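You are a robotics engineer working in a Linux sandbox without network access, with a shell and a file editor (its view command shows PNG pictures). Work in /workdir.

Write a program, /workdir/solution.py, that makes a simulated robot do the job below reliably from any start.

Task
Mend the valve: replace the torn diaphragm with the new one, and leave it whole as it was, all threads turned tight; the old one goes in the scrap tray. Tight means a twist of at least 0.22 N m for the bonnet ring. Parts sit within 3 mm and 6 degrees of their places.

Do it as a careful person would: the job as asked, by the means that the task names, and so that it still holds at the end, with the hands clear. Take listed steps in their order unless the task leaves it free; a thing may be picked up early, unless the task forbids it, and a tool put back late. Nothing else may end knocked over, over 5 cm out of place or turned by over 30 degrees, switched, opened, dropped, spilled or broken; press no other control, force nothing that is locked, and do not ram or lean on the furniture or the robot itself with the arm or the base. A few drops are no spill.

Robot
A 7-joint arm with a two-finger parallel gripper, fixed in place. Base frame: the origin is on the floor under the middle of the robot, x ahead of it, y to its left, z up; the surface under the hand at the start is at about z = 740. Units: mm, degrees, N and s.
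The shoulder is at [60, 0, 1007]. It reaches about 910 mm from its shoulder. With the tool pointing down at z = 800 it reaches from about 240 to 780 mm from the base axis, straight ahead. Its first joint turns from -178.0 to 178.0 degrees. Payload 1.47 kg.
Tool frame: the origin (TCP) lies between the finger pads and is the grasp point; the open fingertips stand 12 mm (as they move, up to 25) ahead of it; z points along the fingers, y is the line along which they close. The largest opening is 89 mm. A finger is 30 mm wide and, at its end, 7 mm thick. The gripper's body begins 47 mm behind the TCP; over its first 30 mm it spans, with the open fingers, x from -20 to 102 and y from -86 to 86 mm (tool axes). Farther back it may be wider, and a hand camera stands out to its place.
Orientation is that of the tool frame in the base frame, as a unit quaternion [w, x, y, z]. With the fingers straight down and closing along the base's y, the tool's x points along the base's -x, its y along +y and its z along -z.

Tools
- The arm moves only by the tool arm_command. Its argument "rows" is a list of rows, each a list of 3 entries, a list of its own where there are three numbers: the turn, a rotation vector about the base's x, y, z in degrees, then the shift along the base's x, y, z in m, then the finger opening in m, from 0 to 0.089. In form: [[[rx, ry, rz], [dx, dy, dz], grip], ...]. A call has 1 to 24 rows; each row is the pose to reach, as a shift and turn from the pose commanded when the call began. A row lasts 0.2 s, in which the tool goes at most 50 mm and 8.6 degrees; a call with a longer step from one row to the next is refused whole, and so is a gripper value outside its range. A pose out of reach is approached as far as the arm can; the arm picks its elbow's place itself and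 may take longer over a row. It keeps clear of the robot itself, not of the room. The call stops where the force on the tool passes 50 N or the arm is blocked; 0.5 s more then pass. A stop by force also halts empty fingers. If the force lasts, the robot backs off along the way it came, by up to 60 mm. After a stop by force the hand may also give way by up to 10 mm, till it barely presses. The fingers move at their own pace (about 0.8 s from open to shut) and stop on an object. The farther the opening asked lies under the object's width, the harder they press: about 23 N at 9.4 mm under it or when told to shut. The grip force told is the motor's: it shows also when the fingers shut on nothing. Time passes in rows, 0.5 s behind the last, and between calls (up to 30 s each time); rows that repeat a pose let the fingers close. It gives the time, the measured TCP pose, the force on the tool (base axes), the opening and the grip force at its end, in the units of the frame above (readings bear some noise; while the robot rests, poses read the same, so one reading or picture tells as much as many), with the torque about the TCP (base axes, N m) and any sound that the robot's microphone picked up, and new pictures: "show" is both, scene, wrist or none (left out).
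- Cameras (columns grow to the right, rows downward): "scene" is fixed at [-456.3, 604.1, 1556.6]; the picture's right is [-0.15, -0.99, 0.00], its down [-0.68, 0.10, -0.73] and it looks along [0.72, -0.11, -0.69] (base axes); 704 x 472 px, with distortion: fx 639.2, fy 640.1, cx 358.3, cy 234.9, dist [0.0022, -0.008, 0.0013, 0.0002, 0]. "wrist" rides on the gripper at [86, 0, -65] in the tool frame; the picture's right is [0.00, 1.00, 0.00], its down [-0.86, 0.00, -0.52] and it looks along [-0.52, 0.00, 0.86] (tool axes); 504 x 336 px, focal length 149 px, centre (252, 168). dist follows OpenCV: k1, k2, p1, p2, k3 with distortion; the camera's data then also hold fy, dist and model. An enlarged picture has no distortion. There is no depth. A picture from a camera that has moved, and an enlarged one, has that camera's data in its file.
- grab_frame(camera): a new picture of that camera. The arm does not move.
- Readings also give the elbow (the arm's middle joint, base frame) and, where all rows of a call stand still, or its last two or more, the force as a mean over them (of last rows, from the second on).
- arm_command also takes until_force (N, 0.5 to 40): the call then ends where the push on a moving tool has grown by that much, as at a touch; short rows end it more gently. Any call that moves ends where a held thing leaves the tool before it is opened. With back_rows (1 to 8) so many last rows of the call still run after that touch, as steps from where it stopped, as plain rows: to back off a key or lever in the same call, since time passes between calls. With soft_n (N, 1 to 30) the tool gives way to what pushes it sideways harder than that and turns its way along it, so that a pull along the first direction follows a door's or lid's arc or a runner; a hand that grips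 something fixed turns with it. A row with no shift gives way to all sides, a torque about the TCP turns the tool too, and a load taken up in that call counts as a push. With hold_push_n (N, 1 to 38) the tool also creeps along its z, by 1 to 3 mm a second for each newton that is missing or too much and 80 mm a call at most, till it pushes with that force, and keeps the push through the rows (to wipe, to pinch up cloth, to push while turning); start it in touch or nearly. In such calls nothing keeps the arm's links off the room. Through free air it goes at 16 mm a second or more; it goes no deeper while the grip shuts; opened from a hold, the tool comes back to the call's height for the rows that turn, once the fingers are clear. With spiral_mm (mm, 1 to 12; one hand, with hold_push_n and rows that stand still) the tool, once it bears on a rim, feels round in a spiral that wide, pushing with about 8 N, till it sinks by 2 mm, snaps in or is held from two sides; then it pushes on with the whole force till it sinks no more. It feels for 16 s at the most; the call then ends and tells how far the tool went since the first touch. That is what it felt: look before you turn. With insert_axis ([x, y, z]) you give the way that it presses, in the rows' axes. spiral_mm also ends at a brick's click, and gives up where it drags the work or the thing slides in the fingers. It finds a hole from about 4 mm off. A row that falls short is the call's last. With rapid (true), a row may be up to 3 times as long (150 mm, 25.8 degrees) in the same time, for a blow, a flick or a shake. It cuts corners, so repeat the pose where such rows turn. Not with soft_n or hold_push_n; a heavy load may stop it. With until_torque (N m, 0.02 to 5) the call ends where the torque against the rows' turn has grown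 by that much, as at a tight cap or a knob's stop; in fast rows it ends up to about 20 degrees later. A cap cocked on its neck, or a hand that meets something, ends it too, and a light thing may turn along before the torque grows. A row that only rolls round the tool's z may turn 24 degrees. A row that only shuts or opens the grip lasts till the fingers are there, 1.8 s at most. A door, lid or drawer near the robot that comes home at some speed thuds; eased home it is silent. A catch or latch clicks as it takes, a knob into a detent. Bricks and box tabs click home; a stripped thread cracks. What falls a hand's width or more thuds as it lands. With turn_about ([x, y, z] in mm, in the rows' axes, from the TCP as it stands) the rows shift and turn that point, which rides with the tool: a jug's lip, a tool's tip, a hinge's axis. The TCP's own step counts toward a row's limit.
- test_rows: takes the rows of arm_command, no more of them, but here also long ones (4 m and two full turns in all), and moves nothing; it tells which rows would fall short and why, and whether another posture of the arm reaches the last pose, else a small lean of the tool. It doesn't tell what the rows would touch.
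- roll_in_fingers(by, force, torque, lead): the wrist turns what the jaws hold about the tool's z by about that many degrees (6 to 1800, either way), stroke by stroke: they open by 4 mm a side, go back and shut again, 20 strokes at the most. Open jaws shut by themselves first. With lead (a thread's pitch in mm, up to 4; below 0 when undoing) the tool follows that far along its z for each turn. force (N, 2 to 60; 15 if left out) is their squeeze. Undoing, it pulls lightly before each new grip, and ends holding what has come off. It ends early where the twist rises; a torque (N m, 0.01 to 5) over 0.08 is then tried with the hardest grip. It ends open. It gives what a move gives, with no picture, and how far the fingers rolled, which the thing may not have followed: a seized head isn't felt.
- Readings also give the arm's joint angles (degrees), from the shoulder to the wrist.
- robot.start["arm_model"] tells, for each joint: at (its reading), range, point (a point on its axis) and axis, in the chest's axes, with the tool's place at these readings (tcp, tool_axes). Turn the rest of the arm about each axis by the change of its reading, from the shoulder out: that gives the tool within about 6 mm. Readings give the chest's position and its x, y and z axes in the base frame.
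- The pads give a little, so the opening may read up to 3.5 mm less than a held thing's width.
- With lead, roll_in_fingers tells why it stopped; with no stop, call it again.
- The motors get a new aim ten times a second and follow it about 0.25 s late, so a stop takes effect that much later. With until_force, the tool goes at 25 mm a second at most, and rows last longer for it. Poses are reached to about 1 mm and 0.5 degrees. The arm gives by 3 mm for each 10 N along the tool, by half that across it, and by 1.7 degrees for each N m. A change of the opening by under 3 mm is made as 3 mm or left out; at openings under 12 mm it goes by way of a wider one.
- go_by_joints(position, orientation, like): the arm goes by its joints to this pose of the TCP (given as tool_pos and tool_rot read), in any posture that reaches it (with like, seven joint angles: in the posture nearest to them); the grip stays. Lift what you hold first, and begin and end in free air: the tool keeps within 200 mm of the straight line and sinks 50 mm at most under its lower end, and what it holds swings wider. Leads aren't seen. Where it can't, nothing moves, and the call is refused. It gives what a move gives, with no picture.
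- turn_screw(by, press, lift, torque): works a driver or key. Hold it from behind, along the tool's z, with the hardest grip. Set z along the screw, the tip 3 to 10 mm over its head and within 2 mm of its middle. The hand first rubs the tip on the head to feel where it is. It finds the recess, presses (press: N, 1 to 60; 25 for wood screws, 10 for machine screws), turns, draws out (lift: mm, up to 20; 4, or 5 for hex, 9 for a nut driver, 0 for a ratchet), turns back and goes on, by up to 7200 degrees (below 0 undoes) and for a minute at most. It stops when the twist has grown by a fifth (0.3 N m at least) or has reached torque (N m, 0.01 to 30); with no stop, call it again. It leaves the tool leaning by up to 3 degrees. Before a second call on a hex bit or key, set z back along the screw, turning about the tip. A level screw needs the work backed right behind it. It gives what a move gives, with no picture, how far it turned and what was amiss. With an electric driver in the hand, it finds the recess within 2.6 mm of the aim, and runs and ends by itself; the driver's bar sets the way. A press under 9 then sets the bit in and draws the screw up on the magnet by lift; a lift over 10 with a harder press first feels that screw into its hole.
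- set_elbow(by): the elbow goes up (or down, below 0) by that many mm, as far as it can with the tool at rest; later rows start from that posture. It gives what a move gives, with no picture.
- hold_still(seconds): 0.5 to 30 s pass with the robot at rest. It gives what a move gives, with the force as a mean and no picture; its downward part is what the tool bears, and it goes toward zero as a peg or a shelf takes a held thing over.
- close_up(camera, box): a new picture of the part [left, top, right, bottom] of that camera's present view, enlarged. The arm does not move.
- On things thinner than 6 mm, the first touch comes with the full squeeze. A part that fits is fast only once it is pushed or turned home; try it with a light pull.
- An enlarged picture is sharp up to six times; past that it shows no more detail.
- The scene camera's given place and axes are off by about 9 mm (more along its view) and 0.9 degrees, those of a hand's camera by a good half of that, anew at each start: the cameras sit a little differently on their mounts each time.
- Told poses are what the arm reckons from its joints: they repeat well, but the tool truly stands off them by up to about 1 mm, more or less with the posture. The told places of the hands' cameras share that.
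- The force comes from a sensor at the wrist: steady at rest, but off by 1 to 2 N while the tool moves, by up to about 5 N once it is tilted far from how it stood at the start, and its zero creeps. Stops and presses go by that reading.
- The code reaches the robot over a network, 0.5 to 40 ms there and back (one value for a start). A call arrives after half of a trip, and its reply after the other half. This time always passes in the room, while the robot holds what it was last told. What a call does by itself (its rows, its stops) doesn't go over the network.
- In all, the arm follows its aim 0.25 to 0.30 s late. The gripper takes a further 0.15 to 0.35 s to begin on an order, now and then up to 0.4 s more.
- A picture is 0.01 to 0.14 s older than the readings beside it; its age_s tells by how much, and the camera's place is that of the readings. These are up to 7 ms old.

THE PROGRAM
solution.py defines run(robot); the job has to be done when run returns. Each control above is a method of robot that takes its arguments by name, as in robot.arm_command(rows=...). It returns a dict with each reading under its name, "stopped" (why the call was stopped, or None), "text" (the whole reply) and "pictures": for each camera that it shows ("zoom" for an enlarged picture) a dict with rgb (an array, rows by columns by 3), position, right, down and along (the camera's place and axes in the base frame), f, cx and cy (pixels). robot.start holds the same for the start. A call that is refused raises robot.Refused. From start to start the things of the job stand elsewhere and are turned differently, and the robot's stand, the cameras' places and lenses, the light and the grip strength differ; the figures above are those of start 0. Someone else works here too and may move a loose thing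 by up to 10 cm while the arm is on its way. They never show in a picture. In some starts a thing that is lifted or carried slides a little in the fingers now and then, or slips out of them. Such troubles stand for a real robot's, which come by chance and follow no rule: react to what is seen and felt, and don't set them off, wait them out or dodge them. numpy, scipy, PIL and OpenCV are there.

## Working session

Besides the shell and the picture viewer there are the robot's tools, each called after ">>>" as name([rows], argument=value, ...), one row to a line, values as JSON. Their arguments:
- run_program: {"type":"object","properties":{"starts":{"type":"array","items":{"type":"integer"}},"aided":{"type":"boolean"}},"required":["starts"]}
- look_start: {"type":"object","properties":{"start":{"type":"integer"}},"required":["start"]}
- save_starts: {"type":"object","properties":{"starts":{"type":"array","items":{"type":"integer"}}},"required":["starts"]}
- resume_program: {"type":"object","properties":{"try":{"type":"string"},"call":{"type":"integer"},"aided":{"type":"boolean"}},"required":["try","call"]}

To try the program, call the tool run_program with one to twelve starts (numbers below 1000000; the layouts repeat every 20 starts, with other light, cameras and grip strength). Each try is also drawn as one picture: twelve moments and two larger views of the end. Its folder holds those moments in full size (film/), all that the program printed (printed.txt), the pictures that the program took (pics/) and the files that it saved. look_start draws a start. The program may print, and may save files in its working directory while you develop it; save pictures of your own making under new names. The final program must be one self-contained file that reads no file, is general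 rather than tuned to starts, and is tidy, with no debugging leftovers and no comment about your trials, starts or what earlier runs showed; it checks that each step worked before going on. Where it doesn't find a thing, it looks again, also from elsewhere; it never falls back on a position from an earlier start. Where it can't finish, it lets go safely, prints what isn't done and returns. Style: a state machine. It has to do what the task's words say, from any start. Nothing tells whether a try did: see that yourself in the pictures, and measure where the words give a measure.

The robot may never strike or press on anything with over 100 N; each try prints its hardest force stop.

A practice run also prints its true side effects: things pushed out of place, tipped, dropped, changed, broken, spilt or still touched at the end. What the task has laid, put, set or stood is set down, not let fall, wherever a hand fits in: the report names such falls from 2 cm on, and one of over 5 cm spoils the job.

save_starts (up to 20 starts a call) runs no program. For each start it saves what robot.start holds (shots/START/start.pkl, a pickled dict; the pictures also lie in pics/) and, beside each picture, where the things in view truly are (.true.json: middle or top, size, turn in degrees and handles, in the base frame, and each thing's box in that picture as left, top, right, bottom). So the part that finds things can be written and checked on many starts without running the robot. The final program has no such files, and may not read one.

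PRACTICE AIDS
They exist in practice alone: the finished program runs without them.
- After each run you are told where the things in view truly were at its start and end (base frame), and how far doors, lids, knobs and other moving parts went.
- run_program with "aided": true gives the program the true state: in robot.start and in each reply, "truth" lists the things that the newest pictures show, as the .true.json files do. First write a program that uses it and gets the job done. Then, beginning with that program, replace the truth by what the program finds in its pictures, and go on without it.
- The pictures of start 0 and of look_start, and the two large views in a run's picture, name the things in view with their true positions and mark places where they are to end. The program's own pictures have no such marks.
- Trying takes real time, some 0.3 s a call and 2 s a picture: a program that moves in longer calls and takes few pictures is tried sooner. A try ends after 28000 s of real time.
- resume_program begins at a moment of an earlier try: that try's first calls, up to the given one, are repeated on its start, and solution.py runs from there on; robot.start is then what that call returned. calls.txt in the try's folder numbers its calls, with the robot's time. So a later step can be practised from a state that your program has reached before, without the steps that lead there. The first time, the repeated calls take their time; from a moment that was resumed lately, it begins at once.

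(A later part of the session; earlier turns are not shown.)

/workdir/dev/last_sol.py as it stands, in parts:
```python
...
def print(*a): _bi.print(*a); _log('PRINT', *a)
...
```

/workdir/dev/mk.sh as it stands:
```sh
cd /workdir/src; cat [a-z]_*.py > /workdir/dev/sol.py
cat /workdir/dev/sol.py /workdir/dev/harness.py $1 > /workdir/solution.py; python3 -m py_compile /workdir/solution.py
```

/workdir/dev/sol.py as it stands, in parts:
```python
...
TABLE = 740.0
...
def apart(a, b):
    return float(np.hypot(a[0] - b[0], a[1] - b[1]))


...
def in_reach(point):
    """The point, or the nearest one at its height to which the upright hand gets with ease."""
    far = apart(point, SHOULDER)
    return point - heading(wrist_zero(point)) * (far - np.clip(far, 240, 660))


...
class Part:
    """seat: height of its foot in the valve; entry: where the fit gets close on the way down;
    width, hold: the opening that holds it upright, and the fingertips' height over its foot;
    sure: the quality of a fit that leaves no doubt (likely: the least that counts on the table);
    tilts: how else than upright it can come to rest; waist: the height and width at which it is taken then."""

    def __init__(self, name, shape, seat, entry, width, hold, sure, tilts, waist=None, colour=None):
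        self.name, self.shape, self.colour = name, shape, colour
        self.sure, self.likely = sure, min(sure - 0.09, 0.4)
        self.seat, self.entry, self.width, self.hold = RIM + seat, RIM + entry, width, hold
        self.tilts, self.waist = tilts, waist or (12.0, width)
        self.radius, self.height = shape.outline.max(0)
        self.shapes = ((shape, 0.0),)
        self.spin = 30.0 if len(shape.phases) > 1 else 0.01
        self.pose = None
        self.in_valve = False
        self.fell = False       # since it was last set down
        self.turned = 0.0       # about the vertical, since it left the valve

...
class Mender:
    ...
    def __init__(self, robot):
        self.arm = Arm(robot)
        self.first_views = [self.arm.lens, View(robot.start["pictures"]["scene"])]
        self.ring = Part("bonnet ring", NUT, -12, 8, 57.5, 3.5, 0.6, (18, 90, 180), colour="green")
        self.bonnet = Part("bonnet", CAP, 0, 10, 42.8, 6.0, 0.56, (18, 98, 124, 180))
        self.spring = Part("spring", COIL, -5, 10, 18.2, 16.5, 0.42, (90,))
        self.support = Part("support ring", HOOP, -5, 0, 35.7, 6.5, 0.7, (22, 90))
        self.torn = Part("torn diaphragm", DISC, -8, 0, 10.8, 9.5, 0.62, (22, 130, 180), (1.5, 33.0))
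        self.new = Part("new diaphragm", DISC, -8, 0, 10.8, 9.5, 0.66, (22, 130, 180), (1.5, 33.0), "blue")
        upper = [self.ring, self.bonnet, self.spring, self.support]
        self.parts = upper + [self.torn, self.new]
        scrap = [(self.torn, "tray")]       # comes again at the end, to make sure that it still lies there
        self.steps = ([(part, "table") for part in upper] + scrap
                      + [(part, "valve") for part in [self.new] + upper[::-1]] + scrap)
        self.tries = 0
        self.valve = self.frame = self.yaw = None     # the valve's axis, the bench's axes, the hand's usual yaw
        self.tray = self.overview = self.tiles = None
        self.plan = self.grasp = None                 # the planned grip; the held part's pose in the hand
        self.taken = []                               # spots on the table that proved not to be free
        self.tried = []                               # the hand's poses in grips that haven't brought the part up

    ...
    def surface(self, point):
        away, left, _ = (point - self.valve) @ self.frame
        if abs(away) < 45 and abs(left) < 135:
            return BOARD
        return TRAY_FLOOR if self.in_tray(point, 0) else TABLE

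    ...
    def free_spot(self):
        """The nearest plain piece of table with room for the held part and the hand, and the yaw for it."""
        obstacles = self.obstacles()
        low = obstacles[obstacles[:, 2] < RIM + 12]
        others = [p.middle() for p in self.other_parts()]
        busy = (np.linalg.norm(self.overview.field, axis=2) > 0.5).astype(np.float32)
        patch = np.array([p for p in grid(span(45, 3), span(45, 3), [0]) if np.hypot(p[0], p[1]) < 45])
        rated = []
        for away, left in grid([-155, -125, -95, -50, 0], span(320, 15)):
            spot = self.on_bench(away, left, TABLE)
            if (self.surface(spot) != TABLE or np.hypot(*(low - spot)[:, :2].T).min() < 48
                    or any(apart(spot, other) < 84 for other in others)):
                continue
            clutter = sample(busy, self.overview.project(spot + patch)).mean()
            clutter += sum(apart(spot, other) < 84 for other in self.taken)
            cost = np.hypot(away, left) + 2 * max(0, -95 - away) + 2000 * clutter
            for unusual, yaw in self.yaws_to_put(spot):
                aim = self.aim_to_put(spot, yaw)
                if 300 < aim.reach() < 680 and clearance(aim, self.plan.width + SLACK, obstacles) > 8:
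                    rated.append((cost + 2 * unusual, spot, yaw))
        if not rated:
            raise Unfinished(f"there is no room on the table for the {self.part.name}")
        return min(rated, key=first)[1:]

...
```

```bash
cd /workdir; sed -n '/SABOTAGE/,$p' runs/034_start138/trace.txt | grep -E "SABOT|see_|STATE grip|missed|g[0-9.]+/2[0-9]" | cut -c1-170 | head -24; echo; grep -nE "50 N|passed" -B6 -A3 runs/034_start135/trace.txt | cut -c1-260 | head -30; echo; for f in runs/0[23]*/trace.txt; do grep -HE "left the tool|left the fingers" $f | grep -v PRINT | cut -c6-150; done | tail -30
```

```text
SABOTAGE ('support ring', 'table') from valve [-7. 24. 61.]
   see_in_valve q 0.43 at [451.5 255.8 808.1] tilt 10.5 TRUE [28.0, 258.0, 139.0] tilt 109 yaw -133.0 cpu 5.9
   see_in_valve q 0.43 at [458.9 262.  814.7] tilt 10.2 TRUE [28.0, 258.0, 139.0] tilt 109 yaw -133.0 cpu 6.0
   see_resting q 0.11 at [388.1 199.9 740. ] tilt 0.0 TRUE [28.0, 258.0, 139.0] tilt 109 yaw -133.0 cpu 2.5
   see_resting q 0.13 at [395.9 257.1 740. ] tilt 0.0 TRUE [28.0, 258.0, 139.0] tilt 109 yaw -133.0 cpu 2.2
   see_resting q 0.24 at [474.  239.3 770.1] tilt 91.0 TRUE [28.0, 258.0, 139.0] tilt 109 yaw -133.0 cpu 4.5
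   see_resting q 0.06 at [373.8 266.  740. ] tilt 0.0 TRUE [28.0, 258.0, 139.0] tilt 109 yaw -133.0 cpu 2.2
   see_resting q 0.26 at [452.5 286.3 770.1] tilt 87.5 TRUE [28.0, 258.0, 139.0] tilt 109 yaw -133.0 cpu 2.2
STATE grip support ring -> table tries 2 call 146
PRINT grip: the fingers missed the support ring
   see_in_valve q 0.32 at [456.9 251.7 807. ] tilt 0.2 TRUE [28.0, 258.0, 139.0] tilt 109 yaw -133.0 cpu 6.7
   see_in_valve q 0.45 at [452.5 254.7 806.8] tilt 10.7 TRUE [28.0, 258.0, 139.0] tilt 109 yaw -133.0 cpu 5.8
   see_in_valve q 0.43 at [458.9 261.7 814.5] tilt 9.7 TRUE [28.0, 258.0, 139.0] tilt 109 yaw -133.0 cpu 5.8
   see_resting q 0.23 at [473.5 238.8 770.1] tilt 92.3 TRUE [28.0, 258.0, 139.0] tilt 109 yaw -133.0 cpu 4.3
   see_resting q 0.11 at [388.2 201.8 740. ] tilt 0.0 TRUE [28.0, 258.0, 139.0] tilt 109 yaw -133.0 cpu 2.1
STATE grip support ring -> table tries 4 call 177
PRINT grip: the fingers missed the support ring
   see_in_valve q 0.41 at [451.8 254.7 807.1] tilt 8.5 TRUE [28.0, 258.0, 139.0] tilt 109 yaw -133.0 cpu 7.4
   see_seat [459.73 249.59 812.  ] q 0.59 TRUE [28.0, 258.0, 139.0] tilt 109 yaw -133.0 cpu 0.2
STATE grip support ring -> table tries 5 call 189
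PRINT grip: the fingers missed the support ring
   see_in_valve q 0.42 at [452.4 253.9 805.7] tilt 10.3 TRUE [28.0, 258.0, 139.0] tilt 109 yaw -133.0 cpu 7.0
   see_seat [459.6  249.71 812.  ] q 0.56 TRUE [28.0, 258.0, 139.0] tilt 109 yaw -133.0 cpu 0.2
STATE grip support ring -> table tries 6 call 199

557-  396 t722 arm_ 1x[-0.3, 0.1, 0.0]  at[149.0, 573.6, 845.5] F[-1.4, 0.5, -0.4] T[-0.07, -0.21, 0.0] g57.2/23 J[29, 3, -2, -113]   
558-  397 t722 arm_ 1x[-0.1, -0.2, 0.0]  at[149.0, 573.6, 845.5] F[-1.4, 0.5, -0.4] T[-0.07, -0.21, 0.0] g57.2/23 J[29, 3, -2, -113]   
559-  398 t723 arm_ 1x[0.0, 0.4, -0.0]  at[148.4, 573.8, 845.6] F[-1.5, 0.5, -0.4] T[-0.07, -0.23, 0.0] g57.2/23 J[29, 3, -2, -113]   
560-  399 t726 arm_ 12x[0.0, 0.0, -6.0] {'until_force': 1.5} at[148.1, 573.9, 839.9] F[-1.4, 0.5, -0.3] T[-0.06, -0.21, 0.0] g57.2/23 J[29, 3, -2, -113]   
561-  400 t728 arm_ 12x[0.0, 0.0, -8.0] {'until_force': 2} at[148.1, 573.2, 835.6] F[-1.6, -0.1, -2.9] T[-0.01, -0.14, -0.01] g57.6/23 J[30, 3, -2, -113]  stopped in row 6: the force on the tool changed by as much as was asked; the commanded pos 
562-STATE screw_on bonnet ring -> valve tries 0 call 400
563:  401 t736 roll  {'by': 1200, 'force': 20, 'lead': 3.8, 'torque': 0.33} at[147.5, 573.1, 837.2] F[-1.2, 0.3, 0.0] T[-0.01, -0.19, -0.01] g71.6/0 J[33, -30, 20, 103] 230.0 the force on the tool passed its limit at 50 N (the readings are from after the stop)
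564-  402 t737 arm_ 3x[0.0, 0.0, 0.0]  at[148.0, 573.1, 837.4] F[-1.3, 0.5, -0.3] T[-0.05, -0.2, -0.01] g75.6/0 J[33, -30, 20, 103]   
565-  403 t738 arm_ 2x[0.0, 0.0, 30.0]  at[148.2, 573.0, 867.3] F[-1.4, 0.4, -0.4] T[-0.05, -0.21, 0.0] g75.6/0 J[30, -30, 18, 104]   
566-  404 t739 hold  {'seconds': 0.5} at[148.1, 573.0, 867.3] F[-1.2, 0.4, -0.5] T[-0.05, -0.18, 0.0] g75.6/0 J[30, -30, 18, 104]   

031_start100/trace.txt:  185 t328 arm_ 4x[-50.2, -49.1, -0.3]  at[89.2, 625.6, 875.9] F[-0.4, 0.2, 0.1] T[-0.05, -0.05, 0.01] g0.0/19 J[36, 13, -
031_start100/trace.txt:  279 t475 arm_ 3x[0.0, 0.0, 30.0] {'until_force': 30} at[267.4, 360.6, 790.0] F[-1.0, 0.0, 0.9] T[-0.12, -0.06, 0.03] g21
031_start100/trace.txt:  305 t523 arm_ 3x[0.0, 0.0, 30.0] {'until_force': 38} at[268.6, 364.3, 795.2] F[-0.6, 0.4, 0.3] T[-0.1, -0.1, 0.02] g17.7
031_start100/trace.txt:  364 t627 arm_ 3x[0.0, 0.0, 30.0] {'until_force': 38} at[262.2, 371.7, 806.5] F[-0.4, 0.2, 0.4] T[-0.07, -0.08, 0.01] g19
031_start100/trace.txt:  426 t734 arm_ 3x[0.0, 0.0, 30.0] {'until_force': 38} at[250.3, 354.1, 790.3] F[-0.2, 0.4, 0.2] T[-0.11, -0.05, 0.03] g22
032_start114/trace.txt:  222 t550 arm_ 3x[0.0, 0.0, 30.0] {'until_force': 38} at[555.1, 315.9, 811.2] F[-0.4, -1.4, 2.0] T[0.01, 0.03, -0.02] g28
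032_start119/trace.txt:  315 t562 arm_ 4x[0.0, 0.0, 72.1]  at[80.6, 639.0, 884.5] F[0.5, 0.4, -0.6] T[-0.07, 0.09, 0.01] g3.5/0 J[38, 7, -5, -104
032_start124/trace.txt:  274 t505 arm_ 3x[0.0, 0.0, 30.0] {'until_force': 30} at[298.3, 257.3, 799.4] F[-0.8, 0.2, -0.1] T[-0.04, -0.1, -0.07] g4
033_start126/trace.txt:  296 t584 arm_ 4x[0.0, 0.0, 71.7]  at[396.5, 496.6, 876.3] F[0.0, -0.1, 0.0] T[0.02, 0.01, -0.01] g0.0/22 J[30, 11, -7, -
```

```bash
cd /workdir; grep -l "passed its limit" runs/0[123]*/trace.txt; sed -n '545,600p' runs/034_start135/trace.txt | grep -vE "wring|arm_ 1x\[-?0\." | cut -c1-220; grep -h " roll " runs/0{29,31,32,33,34}*/trace.txt | grep "'by': 1200" | sed 's/.*at\[/at[/' | cut -c1-170 | sort -t'J' -k2 | awk 'NR%3==0' | head -20
```

```text
runs/013_start12/trace.txt
runs/034_start135/trace.txt
  387 t710 arm_ 3x[0.0, 0.0, 0.0]  at[93.4, 495.9, 765.1] F[-1.2, 0.6, 0.1] T[-0.05, -0.19, 0.0] g57.2/23 J[24, 4, -3, -107]   
STATE lift bonnet ring -> valve tries 0 call 387
  388 t712 arm_ 3x[0.0, 0.0, 30.0] {'until_force': 20} at[93.9, 495.7, 794.8] F[-1.2, 0.5, -0.6] T[-0.06, -0.19, -0.01] g57.2/23 J[20, 5, -2, -107]   
STATE insert bonnet ring -> valve tries 0 call 388
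  389 t714 arm_ 5x[0.0, 0.0, 96.2]  at[93.8, 495.9, 891.5] F[-1.4, 0.7, -0.7] T[-0.08, -0.22, -0.01] g57.2/23 J[10, 7, -2, -108]   
  390 t715 arm_ 5x[54.9, 77.1, -0.5]  at[148.9, 573.0, 891.1] F[-1.4, 0.6, -0.3] T[-0.08, -0.22, 0.0] g57.2/23 J[25, 3, -1, -113]   
  391 t716 arm_ 2x[-0.2, 0.0, -9.1]  at[148.8, 573.5, 881.4] F[-1.4, 0.4, -0.5] T[-0.04, -0.21, 0.0] g57.2/23 J[26, 3, -1, -113]   
  392 look
   see_grasp True grasp [ 0.49 -0.25 24.88] pitch 0.2 foot [148.3 573.  856.5] q 0.73 TRUE [149.0, 573.0, 867.0] tilt 0 yaw -156.0 cpu 0.7
  393 t719 arm_ 8x[-0.3, 0.1, -34.5] {'until_force': 4} at[147.8, 572.6, 847.3] F[-1.3, 0.5, -0.4] T[-0.07, -0.2, 0.0] g57.2/23 J[28, 3, -2, -113]   
  394 t720 arm_ 2x[0.7, 1.0, -1.4]  at[148.2, 574.1, 845.7] F[-1.4, 0.4, -0.5] T[-0.04, -0.21, 0.0] g57.2/23 J[29, 3, -2, -113]   
  399 t726 arm_ 12x[0.0, 0.0, -6.0] {'until_force': 1.5} at[148.1, 573.9, 839.9] F[-1.4, 0.5, -0.3] T[-0.06, -0.21, 0.0] g57.2/23 J[29, 3, -2, -113]   
  400 t728 arm_ 12x[0.0, 0.0, -8.0] {'until_force': 2} at[148.1, 573.2, 835.6] F[-1.6, -0.1, -2.9] T[-0.01, -0.14, -0.01] g57.6/23 J[30, 3, -2, -113]  stopped in row 6: the force on the tool changed by as much as was ask
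STATE screw_on bonnet ring -> valve tries 0 call 400
  401 t736 roll  {'by': 1200, 'force': 20, 'lead': 3.8, 'torque': 0.33} at[147.5, 573.1, 837.2] F[-1.2, 0.3, 0.0] T[-0.01, -0.19, -0.01] g71.6/0 J[33, -30, 20, 103] 230.0 the force on the tool passed its limit at 50 N (t
  402 t737 arm_ 3x[0.0, 0.0, 0.0]  at[148.0, 573.1, 837.4] F[-1.3, 0.5, -0.3] T[-0.05, -0.2, -0.01] g75.6/0 J[33, -30, 20, 103]   
  403 t738 arm_ 2x[0.0, 0.0, 30.0]  at[148.2, 573.0, 867.3] F[-1.4, 0.4, -0.4] T[-0.05, -0.21, 0.0] g75.6/0 J[30, -30, 18, 104]   
  404 t739 hold  {'seconds': 0.5} at[148.1, 573.0, 867.3] F[-1.2, 0.4, -0.5] T[-0.05, -0.18, 0.0] g75.6/0 J[30, -30, 18, 104]   
STATE locate bonnet ring -> valve tries 1 call 404
  405 t740 arm_ 2x[0.0, 0.0, 20.7]  at[148.0, 573.2, 887.6] F[-1.2, 0.5, -0.2] T[-0.05, -0.19, -0.01] g75.6/0 J[28, -31, 16, 106]   
  406 t741 arm_ 2x[-3.2, -3.6, 0.4]  at[144.5, 569.7, 888.6] F[-1.2, 0.6, -0.2] T[-0.07, -0.18, 0.0] g75.6/0 J[28, -31, 17, 106]   
  407 t747 arm_ 24x[-10.3, -81.1, 111.2]  at[134.7, 487.9, 999.2] F[-1.3, 0.4, -0.3] T[-0.04, -0.2, -0.01] g75.6/0 J[4, -12, 1, -50]   
  408 t750 arm_ 14x[-5.6, -43.9, 60.2]  at[129.1, 444.5, 1059.8] F[-1.2, 0.7, -0.2] T[-0.08, -0.19, 0.0] g75.6/0 J[-6, -9, -1, -139]   
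  409 t751 go_b  {'position': [129.1, 444.5, 1059.8], 'orientation': [0.0, -0.3499179538586025, 0.9367803507586017, 0.0], 'like': [81.16377903738436, 0, 0, 110, 0, 70, -139.80081474215595]} at[129.1, 444.6, 1059.7] F[-1.
  410 t753 arm_ 9x[15.9, 124.8, -171.7]  at[145.0, 569.0, 888.3] F[-1.3, 0.3, -0.3] T[-0.03, -0.2, -0.01] g75.6/0 J[24, -7, 3, -116]   
  411 t754 arm_ 2x[3.5, 4.0, -0.3]  at[148.2, 573.0, 887.5] F[-1.4, 0.5, -0.1] T[-0.06, -0.23, 0.0] g75.6/0 J[26, -7, 4, -117]   
  412 t755 arm_ 2x[0.3, -0.0, -21.3]  at[148.9, 573.5, 866.4] F[-1.3, 0.6, -0.2] T[-0.07, -0.2, 0.0] g75.6/0 J[27, -7, 3, -116]   
  413 look
   see_in_valve q 0.71 at [148.1 572.8 810.4] tilt 0.6 TRUE [149.0, 573.0, 821.0] tilt 0 yaw -18.0 cpu 6.9
   see_seat [148.47 572.99 812.  ] q 0.00 TRUE [149.0, 573.0, 821.0] tilt 0 yaw -18.0 cpu 0.0
STATE grip bonnet ring -> valve tries 1 call 413
  414 t764 arm_ 4x[-0.8, -0.6, -28.0] {'until_force': 4} at[148.3, 572.7, 838.4] F[-1.3, 0.5, 0.1] T[-0.05, -0.21, 0.0] g75.6/0 J[29, -6, 4, -116]   
  415 t765 arm_ 2x[-0.2, 0.2, 0.0]  at[148.0, 572.9, 838.6] F[-1.4, 0.4, -0.2] T[-0.05, -0.21, -0.01] g75.6/0 J[29, -6, 4, -117]   
  417 t768 arm_ 3x[0.0, 0.0, 0.0]  at[148.0, 573.0, 835.6] F[-1.5, 1.5, 0.3] T[-0.02, -0.21, -0.01] g57.2/23 J[29, -6, 4, -116]   
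STATE unscrew bonnet ring -> valve tries 1 call 417
  418 t769 arm_ 3x[0.0, 0.0, 0.0]  at[148.0, 573.0, 835.6] F[-1.2, 0.3, -0.2] T[-0.03, -0.19, 0.0] g75.2/0 J[29, -6, 4, -116]   
  419 t773 arm_ 13x[0.1, -0.1, 0.0]  at[148.4, 572.6, 835.1] F[-1.5, 0.4, -0.2] T[-0.04, -0.22, 0.01] g75.2/0 J[31, -21, 14, -39]   
  420 t848 roll  {'by': -1200, 'force': 40, 'lead': -3.8} at[148.4, 573.3, 847.2] F[-1.2, 0.3, -0.1] T[-0.02, -0.18, 0.0] g72.4/0 J[36, 42, -28, -143] -851.0  
  421 t850 arm_ 3x[0.0, 0.0, 0.0]  at[148.4, 573.3, 847.2] F[-1.2, 0.2, -0.2] T[0.0, -0.19, 0.0] g75.2/0 J[36, 42, -28, -143]   
  422 t854 arm_ 20x[-0.3, -0.4, 0.0]  at[147.9, 572.1, 847.0] F[-1.1, 0.2, 0.0] T[-0.01, -0.18, 0.0] g75.2/0 J[30, 20, -12, -22]   
  423 t893 roll  {'by': -1200, 'force': 40, 'lead': -3.8} at[148.9, 572.4, 855.1] F[-1.5, 0.3, -0.2] T[-0.03, -0.22, 0.0] g57.2/22 J[31, 30, -18, -53] -219.0 it has come off its thread and is still held 
STATE lift bonnet ring -> valve tries 1 call 423
  424 t895 arm_ 3x[0.0, 0.0, 30.0] {'until_force': 25} at[148.9, 572.2, 885.2] F[-1.3, 0.3, -0.1] T[-0.02, -0.21, -0.01] g57.2/23 J[29, 31, -17, -54]   
STATE insert bonnet ring -> valve tries 1 call 424
  425 t896 arm_ 2x[0.0, 0.0, 5.7]  at[149.3, 571.9, 890.8] F[-1.4, 0.4, -0.4] T[-0.04, -0.2, 0.0] g57.2/23 J[28, 31, -17, -54]   
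  426 t896 arm_ 2x[-3.7, -3.1, 0.1]  at[145.1, 569.3, 891.0] F[-1.3, 0.4, -0.2] T[-0.04, -0.19, 0.0] g57.2/23 J[28, 32, -16, -54]   
  427 t899 arm_ 8x[-0.2, 0.2, -0.1]  at[144.9, 569.5, 890.7] F[-1.5, 0.2, -0.1] T[-0.01, -0.22, 0.0] g57.2/23 J[30, 40, -22, -100]   
  428 t900 arm_ 2x[3.3, 3.4, 0.2]  at[148.2, 572.8, 890.6] F[-1.4, 0.2, -0.3] T[-0.01, -0.21, 0.0] g57.2/22 J[31, 40, -22, -100]   
  429 t901 arm_ 2x[0.0, 0.1, -8.5]  at[148.0, 572.7, 882.5] F[-1.4, 0.2, -0.1] T[-0.01, -0.21, 0.01] g57.2/23 J[31, 40, -23, -100]   
  430 look
   see_grasp False grasp [ 3.06 -0.79 34.05] pitch 1.8 foot [145.4 571.2 848.4] q 0.33 TRUE [147.0, 572.0, 853.0] tilt 0 yaw 74.0 cpu 0.7
at[459.8, 299.8, 828.1] F[0.0, -0.1, -0.7] T[0.03, 0.01, -0.01] g72.4/0 J[17, -20, 8, 30] 908.0 the twist at the wrist rose to the torque asked for 
at[219.7, 502.5, 826.1] F[0.0, -0.6, 0.1] T[0.09, -0.01, 0.01] g72.0/0 J[22, 19, -10, 18] 891.0 the twist at the wrist rose to the torque asked for 
at[510.1, 300.0, 825.7] F[-0.7, -0.7, 0.5] T[0.11, -0.11, 0.01] g71.8/0 J[24, -8, 4, 17] 909.0 the twist at the wrist rose to the torque asked for 
at[254.7, 538.3, 826.6] F[-0.5, -0.3, -0.3] T[0.03, -0.06, 0.0] g71.3/0 J[30, 16, -10, 10] 893.0 the twist at the wrist rose to the torque asked for 
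at[460.3, 149.9, 827.4] F[-0.4, 0.1, 0.2] T[-0.01, -0.05, -0.01] g71.0/0 J[5, 6, -1, 13] 904.0 the twist at the wrist rose to the torque asked for grep: runs/029*/trace.txt: No such file or directory
```

```bash
cd /workdir; grep -n "passed its limit" -B3 -A2 runs/013_start12/trace.txt | cut -c1-240; sed -n 398,404p runs/034_start135/calls.txt | cut -c1-200; cat > solution.py <<'E'
import numpy as np
def run(robot):
    o=robot.start
    print(o['tool_pos'],o['joint angles'])
    for k in range(4):
        o=robot.roll_in_fingers(by=1200 if k==0 else 150,force=20,lead=3.8,torque=0.33)
        print(o['text'][:900])
        p=robot.grab_frame(camera='scene'); robot.grab_frame(camera='wrist')
        if k==1: break
E
```

```text
100-306 over bonnet ring [185.0, 537.0, 870.0] tilt 0 yaw -145.0 rel [-0.8 -0.4 15. ] seen True g 57.7 at [184.2, 537.4, 885.0] F [0.1, 0.0, -0.3] stop  []
101-307 hover bonnet ring [185.0, 537.0, 865.0] tilt 0 yaw -145.0 rel [-0.5 -0.2 14.7] seen True g 57.7 at [184.5, 537.2, 879.7] F [0.2, -0.1, -0.2] stop  []
102-   settle [[-0.4, -0.3, -0.3], [0.8, -0.2, 0.6]]
103:314 down bonnet ring [184.0, 537.0, 820.0] tilt 0 yaw -157.0 rel [ 4.2 -0.1 17.9] seen True g 57.7 at [188.0, 537.6, 837.9] F [3.8, 3.8, 1.2] stop stopped in row 22: the force on the tool passed its limit at []
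104-896.0 7
105-376 tight bonnet ring [184.0, 537.0, 810.0] tilt 0 yaw 22.0 rel [-0.6  0.7 19.5] seen True g 72.0 at [183.9, 538.0, 829.5] F [0.1, 0.2, -0.3] stop the twist at the wrist rose to the torque asked for []
398 723.0 s arm_command
399 726.0 s arm_command
400 727.7 s arm_command
401 735.8 s roll_in_fingers
402 737.4 s arm_command
403 738.4 s arm_command
404 739.4 s hold_still
```

>>> resume_program(try="034_start135", call=400, aided=true)

```text
start 135: the program ran to its end; ended at 760 s after 6 calls; force stops 1, the hardest at 50 N; side effects: none; picture: runs/035_start135/film.png
truly, at the start (base frame, mm): new diaphragm middle [-11.0, 706.0, 749.0], turned -102.0 degrees; valve bonnet middle [149.0, 573.0, 832.0], turned -45.0 degrees; bonnet ring middle [149.0, 573.0, 811.0], turned -45.0 degrees; scrap tray top [325.0, 353.0, 744.0], turned -45.0 degrees
truly, at the end (base frame, mm): valve bonnet middle [149.0, 573.0, 832.0], turned -127.0 degrees; bonnet ring middle [149.0, 573.0, 819.0], turned -168.0 degrees; torn diaphragm middle [325.0, 354.0, 753.0], turned -45.0 degrees; scrap tray top [325.0, 353.0, 744.0], turned -45.0 degrees; scrap tray middle [325.0, 353.0, 750.0], turned -45.0 degrees; valve leaflet middle [148.0, 883.0, 873.0], turned -45.0 degrees; pickling jar leaflet middle [461.0, 574.0, 873.0], turned 135.0 degrees; pickling jar middle [460.0, 884.0, 797.0], turned 135.0 degrees
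[148.0, 573.2, 835.5] [78.3, 29.5, 3.4, 99.3, -1.7, 51.7, -112.8]
time: 735.8
tool_pos: [147.7, 572.9, 837.1]
tool_rot: [0.007, 0.954, -0.299, -0.004]
force: [-1.2, 0.3, 0.0]
mean force: [-2.4, -0.88, 1.66]
torque: [-0.01, -0.19, -0.01]
grip_width: 71.6
gripper_force: 0.1
joint angles: [105.9, 33.1, -29.6, 98.2, 20.0, 54.8, 103.2]
elbow: [30.9, 198.0, 1227.9]
chest position: [-0.0, -0.0, 1006.9]
chest axes: [[1.0, 0.0, 0.0], [0.0, 1.0, 0.0], [0.0, 0.0, 1.0]]
stops so far: 1, the hardest at 50 N
stopped: the force on the tool passed its limit at 50 N (the readings are from after the stop); the commanded pose is now the measured one
fingers rolled: 230.0
strokes: 2
time: 760.0
tool_pos: [149.0, 573.3, 836.2]
tool_rot: [0.003, 0.999, -0.037, -0.008]
force: [-1.5, 0.4, -0.1]
mean force: [-1.32, 0.67, -0.33]
torque: [-0.05, -0.23, 0.0]
grip_width: 72.0
gripper_force: 0.1
joint angles: [72.0, 29.9, 10.4, 99.0, -5.5, 52.2, 88.7]
elbow: [110.0, 184.0, 1234.9]
chest position: [-0.0, -0.0, 1006.9]
chest axes: [[1.0, 0.0, 0.0], [0.0, 1.0, 0.0], [0.0, 0.0, 1.0]]
stops so far: 1, the hardest at 50 N
fingers rolled: 150.0
strokes: 3
```

```bash
cd /workdir; python3 - <<'E'
p='src/d_job.py'; s=open(p).read()
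def rep(a,b):
    global s
    assert s.count(a)==1,(s.count(a),a); s=s.replace(a,b)
rep('''    sure: the quality of a fit that leaves no doubt (likely: the least that counts on the table);
''','''    fits: the least quality of a fit that counts where it may be anywhere, and the one that leaves no doubt;
''')
rep("width, hold, sure, tilts, waist=None","width, hold, fits, tilts, waist=None")
rep("self.sure, self.likely = sure, min(sure - 0.09, 0.4)","self.likely, self.sure = fits")
rep("3.5, 0.6, (18","3.5, (0.47, 0.6), (18")
rep("6.0, 0.56, (18","6.0, (0.4, 0.56), (18")
rep("16.5, 0.42, (90","16.5, (0.33, 0.42), (90")
rep("6.5, 0.7, (22","6.5, (0.5, 0.7), (22")
rep("9.5, 0.62, (22","9.5, (0.4, 0.62), (22")
rep("9.5, 0.66, (22","9.5, (0.4, 0.66), (22")
rep('''            if (self.surface(spot) != TABLE or np.hypot(*(low - spot)[:, :2].T).min() < 48
                    or any(apart(spot, other) < 84 for other in others)):
''','''            if (self.surface(spot) != TABLE or np.hypot(*(low - spot)[:, :2].T).min() < 48
                    or apart(spot, in_reach(spot)) > 1 or any(apart(spot, other) < 84 for other in others)):
''')
open(p,'w').write(s)
E
sh dev/mk.sh; cp dev/sol.py solution.py; awk 'length>120' solution.py; python3 -m pyflakes solution.py 2>&1 | head; python3 - <<'E'
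import re,ast
s=open('/workdir/solution.py').read(); t=ast.parse(s)
names=set()
for n in ast.walk(t):
    if isinstance(n,(ast.FunctionDef,ast.ClassDef)): names.add(n.name)
    if isinstance(n,ast.Attribute) and isinstance(n.ctx,ast.Store): names.add(n.attr)
    if isinstance(n,ast.Name) and isinstance(n.ctx,ast.Store): names.add(n.id)
print([n for n in names if len(re.findall(r'\b'+n+r'\b',s))<2])
E
sed -n '/def yaws_to_put/,/def held/p' solution.py; head -8 solution.py
```

```text
python3.13: No module named pyflakes
[]
    def yaws_to_put(self, spot):
        """The hand's yaws for setting the held part on a spot, as (how unusual, yaw).
        One that was taken lying is swung up, or else laid so that the next grip can swing it up."""
        zero, usual = wrist_zero(spot), self.usual_yaw(spot)
        if self.goal == "tray" or (self.plan.rights and self.pitch() < 30):
            return [(abs(usual - self.yaw), usual)]
        best = zero if self.plan.rights else usual + self.arm.aim.yaw - bearing(self.held().axes[:, 2])
        return [(abs(aside), zero + np.clip(wrap(best + aside - zero), -170, 170)) for aside in span(40, 20)]

    def free_spot(self):
        """The nearest plain piece of table with room for the held part and the hand, and the yaw for it."""
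        obstacles = self.obstacles()
        low = obstacles[obstacles[:, 2] < RIM + 12]
        others = [p.middle() for p in self.other_parts()]
        busy = (np.linalg.norm(self.overview.field, axis=2) > 0.5).astype(np.float32)
        patch = np.array([p for p in grid(span(45, 3), span(45, 3), [0]) if np.hypot(p[0], p[1]) < 45])
        rated = []
        for away, left in grid([-155, -125, -95, -50, 0], span(320, 15)):
            spot = self.on_bench(away, left, TABLE)
            if (self.surface(spot) != TABLE or np.hypot(*(low - spot)[:, :2].T).min() < 48
                    or apart(spot, in_reach(spot)) > 1 or any(apart(spot, other) < 84 for other in others)):
                continue
            clutter = sample(busy, self.overview.project(spot + patch)).mean()
            clutter += sum(apart(spot, other) < 84 for other in self.taken)
            cost = np.hypot(away, left) + 2 * max(0, -95 - away) + 2000 * clutter
            for unusual, yaw in self.yaws_to_put(spot):
                aim = self.aim_to_put(spot, yaw)
                if 300 < aim.reach() < 680 and clearance(aim, self.plan.width + SLACK, obstacles) > 8:
                    rated.append((cost + 2 * unusual, spot, yaw))
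        if not rated:
            raise Unfinished(f"there is no room on the table for the {self.part.name}")
        return min(rated, key=first)[1:]

    def held(self):
import itertools
from collections import namedtuple

import cv2
import numpy as np
from scipy.spatial.transform import Rotation

UP = np.array([0.0, 0.0, 1.0])
```

```bash
cd /workdir; python3 - <<'E'
p='src/a_vision.py'; s=open(p).read()
s='''"""Mends the valve: takes it apart, scraps the torn diaphragm, puts the new one in and builds it up again.

The parts are found by fitting their outlines to enlarged pictures from the hand's camera, which is first
calibrated on the shut valve. Lengths are in millimetres, angles in degrees, places in the base frame.
"""
'''+s
open(p,'w').write(s)
E
sh dev/mk.sh; cp dev/sol.py solution.py; rm -rf dev/src_036; cp -r src dev/src_036; grep -c "HARNESS\|_hook" solution.py; md5sum solution.py
```

```text
0
58110ebe32850fb0fa7bf03514b1de0a  solution.py
```

>>> run_program(starts=[200,201,202,203,204,205,206,207,208,209,210,211])

```text
start 200: the program ran to its end; ended at 604 s after 304 calls; force stops 0; side effects: none; picture: runs/036_start200/film.png
truly, at the start (base frame, mm): new diaphragm middle [140.0, 676.0, 749.0], turned -110.0 degrees; valve bonnet middle [219.0, 502.0, 832.0], turned -45.0 degrees; bonnet ring middle [219.0, 502.0, 811.0], turned -45.0 degrees; scrap tray top [396.0, 283.0, 744.0], turned -45.0 degrees
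truly, at the end (base frame, mm): valve bonnet middle [219.0, 502.0, 832.0], turned -45.0 degrees; bonnet ring middle [219.0, 502.0, 810.0], turned -10.0 degrees; torn diaphragm middle [396.0, 283.0, 753.0], turned -45.0 degrees; scrap tray top [396.0, 283.0, 744.0], turned -45.0 degrees; valve leaflet middle [218.0, 812.0, 873.0], turned -45.0 degrees; pickling jar leaflet middle [531.0, 503.0, 873.0], turned 135.0 degrees; scrap tray middle [396.0, 283.0, 750.0], turned -45.0 degrees
The bonnet ring bears a twist of 0.38 N m.
The valve is mended.

start 201: the program ran to its end; ended at 615 s after 337 calls; force stops 0; side effects: none; picture: runs/036_start201/film.png
truly, at the start (base frame, mm): new diaphragm middle [42.0, 570.0, 749.0], turned 137.0 degrees; valve bonnet middle [219.0, 502.0, 832.0], turned -45.0 degrees; bonnet ring middle [219.0, 502.0, 811.0], turned -45.0 degrees; scrap tray top [396.0, 283.0, 744.0], turned -45.0 degrees; pickling jar leaflet middle [531.0, 503.0, 873.0], turned 135.0 degrees; scrap tray middle [396.0, 283.0, 750.0], turned -45.0 degrees
truly, at the end (base frame, mm): valve bonnet middle [220.0, 502.0, 832.0], turned -44.0 degrees; bonnet ring middle [219.0, 502.0, 810.0], turned -3.0 degrees; torn diaphragm middle [397.0, 283.0, 753.0], turned -46.0 degrees; scrap tray top [396.0, 283.0, 744.0], turned -45.0 degrees; valve leaflet middle [203.0, 792.0, 873.0], turned -46.0 degrees; pickling jar leaflet middle [531.0, 503.0, 873.0], turned 135.0 degrees; scrap tray middle [396.0, 283.0, 750.0], turned -45.0 degrees
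insert: stopped in row 4: the held thing left the tool; the commanded pose is now the measured one
The bonnet ring bears a twist of 0.41 N m.
The valve is mended.

start 202: the program ran to its end; ended at 606 s after 317 calls; force stops 0; side effects: none; picture: runs/036_start202/film.png
truly, at the start (base frame, mm): new diaphragm middle [367.0, 418.0, 749.0], turned -71.0 degrees; valve bonnet middle [510.0, 300.0, 832.0], turned -90.0 degrees; bonnet ring middle [510.0, 300.0, 811.0], turned -90.0 degrees; scrap tray top [480.0, 20.0, 744.0], turned -90.0 degrees
truly, at the end (base frame, mm): valve bonnet middle [510.0, 300.0, 832.0], turned -88.0 degrees; bonnet ring middle [510.0, 300.0, 810.0], turned -67.0 degrees; torn diaphragm middle [480.0, 21.0, 753.0], turned -90.0 degrees; scrap tray top [480.0, 20.0, 744.0], turned -90.0 degrees; valve leaflet middle [733.0, 524.0, 873.0], turned -90.0 degrees; pickling jar leaflet middle [731.0, 80.0, 873.0], turned 90.0 degrees; scrap tray middle [480.0, 20.0, 750.0], turned -90.0 degrees
The bonnet ring bears a twist of 0.43 N m.
The valve is mended.

start 203: the program ran to its end; ended at 583 s after 299 calls; force stops 0; side effects: none; picture: runs/036_start203/film.png
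truly, at the start (base frame, mm): new diaphragm middle [55.0, 596.0, 749.0], turned -5.0 degrees; valve bonnet middle [219.0, 502.0, 832.0], turned -45.0 degrees; bonnet ring middle [219.0, 502.0, 811.0], turned -45.0 degrees; scrap tray top [133.0, 438.0, 744.0], turned -35.0 degrees
truly, at the end (base frame, mm): valve bonnet middle [219.0, 502.0, 832.0], turned -45.0 degrees; bonnet ring middle [219.0, 502.0, 810.0], turned -7.0 degrees; torn diaphragm middle [129.0, 438.0, 753.0], turned -46.0 degrees; scrap tray top [133.0, 438.0, 744.0], turned -35.0 degrees; scrap tray middle [133.0, 438.0, 750.0], turned -35.0 degrees; valve leaflet middle [218.0, 812.0, 873.0], turned -45.0 degrees; pickling jar leaflet middle [531.0, 503.0, 873.0], turned 135.0 degrees
The bonnet ring bears a twist of 0.41 N m.
The valve is mended.

start 204: the program ran to its end; ended at 626 s after 324 calls; force stops 0; side effects: none; picture: runs/036_start204/film.png
truly, at the start (base frame, mm): new diaphragm middle [374.0, 229.0, 749.0], turned 129.0 degrees; valve bonnet middle [460.0, 150.0, 832.0], turned -90.0 degrees; bonnet ring middle [460.0, 150.0, 811.0], turned -90.0 degrees; scrap tray top [430.0, -130.0, 744.0], turned -90.0 degrees
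truly, at the end (base frame, mm): valve bonnet middle [460.0, 150.0, 832.0], turned -90.0 degrees; bonnet ring middle [460.0, 150.0, 810.0], turned -58.0 degrees; torn diaphragm middle [431.0, -129.0, 753.0], turned -102.0 degrees; scrap tray top [430.0, -130.0, 744.0], turned -90.0 degrees; valve leaflet middle [679.0, 370.0, 873.0], turned -90.0 degrees; pickling jar leaflet middle [681.0, -70.0, 873.0], turned 90.0 degrees; scrap tray middle [430.0, -130.0, 750.0], turned -90.0 degrees
grip: the fingers missed the new diaphragm
The bonnet ring bears a twist of 0.35 N m.
The valve is mended.

start 205: the program ran to its end; ended at 1250 s after 281 calls; force stops 0; side effects: none; picture: runs/036_start205/film.png
truly, at the start (base frame, mm): new diaphragm middle [73.0, 535.0, 749.0], turned 8.0 degrees; valve bonnet middle [255.0, 537.0, 832.0], turned -45.0 degrees; bonnet ring middle [255.0, 537.0, 811.0], turned -45.0 degrees; scrap tray top [431.0, 318.0, 744.0], turned -45.0 degrees; scrap tray middle [431.0, 318.0, 750.0], turned -45.0 degrees; pickling jar leaflet middle [567.0, 538.0, 873.0], turned 135.0 degrees
truly, at the end (base frame, mm): new diaphragm middle [73.0, 535.0, 749.0], turned 8.0 degrees; support ring middle [255.0, 537.0, 814.0], turned -45.0 degrees; valve spring middle [134.0, 631.0, 749.0], turned -133.0 degrees; valve bonnet middle [251.0, 407.0, 760.0], turned -45.0 degrees; bonnet ring middle [189.0, 470.0, 751.0], turned -154.0 degrees; torn diaphragm middle [255.0, 537.0, 813.0], turned -45.0 degrees; scrap tray top [431.0, 318.0, 744.0], turned -45.0 degrees; scrap tray middle [431.0, 318.0, 750.0], turned -45.0 degrees; pickling jar leaflet middle [567.0, 538.0, 873.0], turned 135.0 degrees
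park: stopped in row 9: the held thing left the tool; the commanded pose is now the measured one
Stopped: the spring is out of reach. Not done: spring to the table, support ring to the table, torn diaphragm to the tray, new diaphragm to the valve, support ring to the valve, spring to the valve, bonnet to the valve, bonnet ring to the valve.

start 206: the program ran to its end; ended at 606 s after 320 calls; force stops 0; side effects: none; picture: runs/036_start206/film.png
truly, at the start (base frame, mm): new diaphragm middle [398.0, 498.0, 749.0], turned 156.0 degrees; valve bonnet middle [460.0, 300.0, 832.0], turned -90.0 degrees; bonnet ring middle [460.0, 300.0, 811.0], turned -90.0 degrees; scrap tray top [430.0, 20.0, 744.0], turned -90.0 degrees
truly, at the end (base frame, mm): valve bonnet middle [460.0, 300.0, 832.0], turned -89.0 degrees; bonnet ring middle [460.0, 300.0, 810.0], turned -62.0 degrees; torn diaphragm middle [431.0, 20.0, 753.0], turned -91.0 degrees; scrap tray top [430.0, 20.0, 744.0], turned -90.0 degrees; pickling jar leaflet middle [681.0, 80.0, 873.0], turned 90.0 degrees; valve leaflet middle [712.0, 523.0, 873.0], turned -90.0 degrees; scrap tray middle [430.0, 20.0, 750.0], turned -90.0 degrees
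The bonnet ring bears a twist of 0.37 N m.
The valve is mended.

start 207: the program ran to its end; ended at 590 s after 298 calls; force stops 0; side effects: none; picture: runs/036_start207/film.png
truly, at the start (base frame, mm): new diaphragm middle [101.0, 509.0, 749.0], turned -73.0 degrees; valve bonnet middle [113.0, 608.0, 832.0], turned -45.0 degrees; bonnet ring middle [113.0, 608.0, 811.0], turned -45.0 degrees; scrap tray top [290.0, 389.0, 744.0], turned -45.0 degrees
truly, at the end (base frame, mm): valve bonnet middle [113.0, 608.0, 832.0], turned -44.0 degrees; bonnet ring middle [113.0, 608.0, 810.0], turned -1.0 degrees; torn diaphragm middle [290.0, 390.0, 753.0], turned -43.0 degrees; scrap tray top [290.0, 389.0, 744.0], turned -45.0 degrees; valve leaflet middle [112.0, 918.0, 873.0], turned -45.0 degrees; pickling jar leaflet middle [425.0, 609.0, 873.0], turned 135.0 degrees; scrap tray middle [290.0, 389.0, 750.0], turned -45.0 degrees
The bonnet ring bears a twist of 0.37 N m.
The valve is mended.

start 208: the program ran to its end; ended at 584 s after 312 calls; force stops 0; side effects: none; picture: runs/036_start208/film.png
truly, at the start (base frame, mm): new diaphragm middle [372.0, 434.0, 749.0], turned 76.0 degrees; valve bonnet middle [510.0, 200.0, 832.0], turned -90.0 degrees; bonnet ring middle [510.0, 200.0, 811.0], turned -90.0 degrees; scrap tray top [480.0, -80.0, 744.0], turned -90.0 degrees; valve leaflet middle [729.0, 420.0, 873.0], turned -90.0 degrees
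truly, at the end (base frame, mm): valve bonnet middle [509.0, 200.0, 832.0], turned -89.0 degrees; bonnet ring middle [510.0, 200.0, 810.0], turned -50.0 degrees; torn diaphragm middle [481.0, -80.0, 753.0], turned -94.0 degrees; scrap tray top [480.0, -80.0, 744.0], turned -90.0 degrees; valve leaflet middle [729.0, 420.0, 873.0], turned -90.0 degrees; pickling jar leaflet middle [731.0, -20.0, 873.0], turned 90.0 degrees; scrap tray middle [480.0, -80.0, 750.0], turned -90.0 degrees
The bonnet ring bears a twist of 0.38 N m.
The valve is mended.

start 209: the program ran to its end; ended at 597 s after 307 calls; force stops 0; side effects: none; picture: runs/036_start209/film.png
truly, at the start (base frame, mm): new diaphragm middle [194.0, 544.0, 749.0], turned 152.0 degrees; valve bonnet middle [325.0, 537.0, 832.0], turned -45.0 degrees; bonnet ring middle [325.0, 537.0, 811.0], turned -45.0 degrees; scrap tray top [502.0, 318.0, 744.0], turned -45.0 degrees
truly, at the end (base frame, mm): valve bonnet middle [325.0, 537.0, 832.0], turned -45.0 degrees; bonnet ring middle [325.0, 537.0, 810.0], turned 21.0 degrees; torn diaphragm middle [501.0, 319.0, 753.0], turned -47.0 degrees; scrap tray top [502.0, 318.0, 744.0], turned -45.0 degrees; valve leaflet middle [325.0, 848.0, 873.0], turned -45.0 degrees; pickling jar leaflet middle [637.0, 538.0, 873.0], turned 135.0 degrees; scrap tray middle [502.0, 318.0, 750.0], turned -45.0 degrees
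The bonnet ring bears a twist of 0.36 N m.
The valve is mended.

start 210: the program ran to its end; ended at 566 s after 298 calls; force stops 0; side effects: none; picture: runs/036_start210/film.png
truly, at the start (base frame, mm): new diaphragm middle [536.0, 510.0, 749.0], turned -169.0 degrees; valve bonnet middle [460.0, 300.0, 832.0], turned -90.0 degrees; bonnet ring middle [460.0, 300.0, 811.0], turned -90.0 degrees; scrap tray top [430.0, 20.0, 744.0], turned -90.0 degrees; valve leaflet middle [679.0, 520.0, 873.0], turned -90.0 degrees
truly, at the end (base frame, mm): valve bonnet middle [460.0, 300.0, 832.0], turned -89.0 degrees; bonnet ring middle [460.0, 300.0, 810.0], turned -62.0 degrees; torn diaphragm middle [431.0, 20.0, 753.0], turned -90.0 degrees; scrap tray top [430.0, 20.0, 744.0], turned -90.0 degrees; valve leaflet middle [679.0, 520.0, 873.0], turned -90.0 degrees; pickling jar leaflet middle [681.0, 80.0, 873.0], turned 90.0 degrees; scrap tray middle [430.0, 20.0, 750.0], turned -90.0 degrees
The bonnet ring bears a twist of 0.42 N m.
The valve is mended.

start 211: the program ran to its end; ended at 582 s after 302 calls; force stops 0; side effects: none; picture: runs/036_start211/film.png
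truly, at the start (base frame, mm): new diaphragm middle [137.0, 374.0, 749.0], turned 57.0 degrees; valve bonnet middle [255.0, 467.0, 832.0], turned -45.0 degrees; bonnet ring middle [255.0, 467.0, 811.0], turned -45.0 degrees; scrap tray top [431.0, 247.0, 744.0], turned -45.0 degrees; scrap tray middle [431.0, 247.0, 750.0], turned -45.0 degrees
truly, at the end (base frame, mm): valve bonnet middle [254.0, 467.0, 832.0], turned -45.0 degrees; bonnet ring middle [255.0, 467.0, 810.0], turned -2.0 degrees; torn diaphragm middle [430.0, 249.0, 753.0], turned -49.0 degrees; scrap tray top [431.0, 247.0, 744.0], turned -45.0 degrees; valve leaflet middle [266.0, 792.0, 873.0], turned -45.0 degrees; pickling jar leaflet middle [567.0, 467.0, 873.0], turned 135.0 degrees; scrap tray middle [431.0, 247.0, 750.0], turned -45.0 degrees
The bonnet ring bears a twist of 0.37 N m.
The valve is mended.
```

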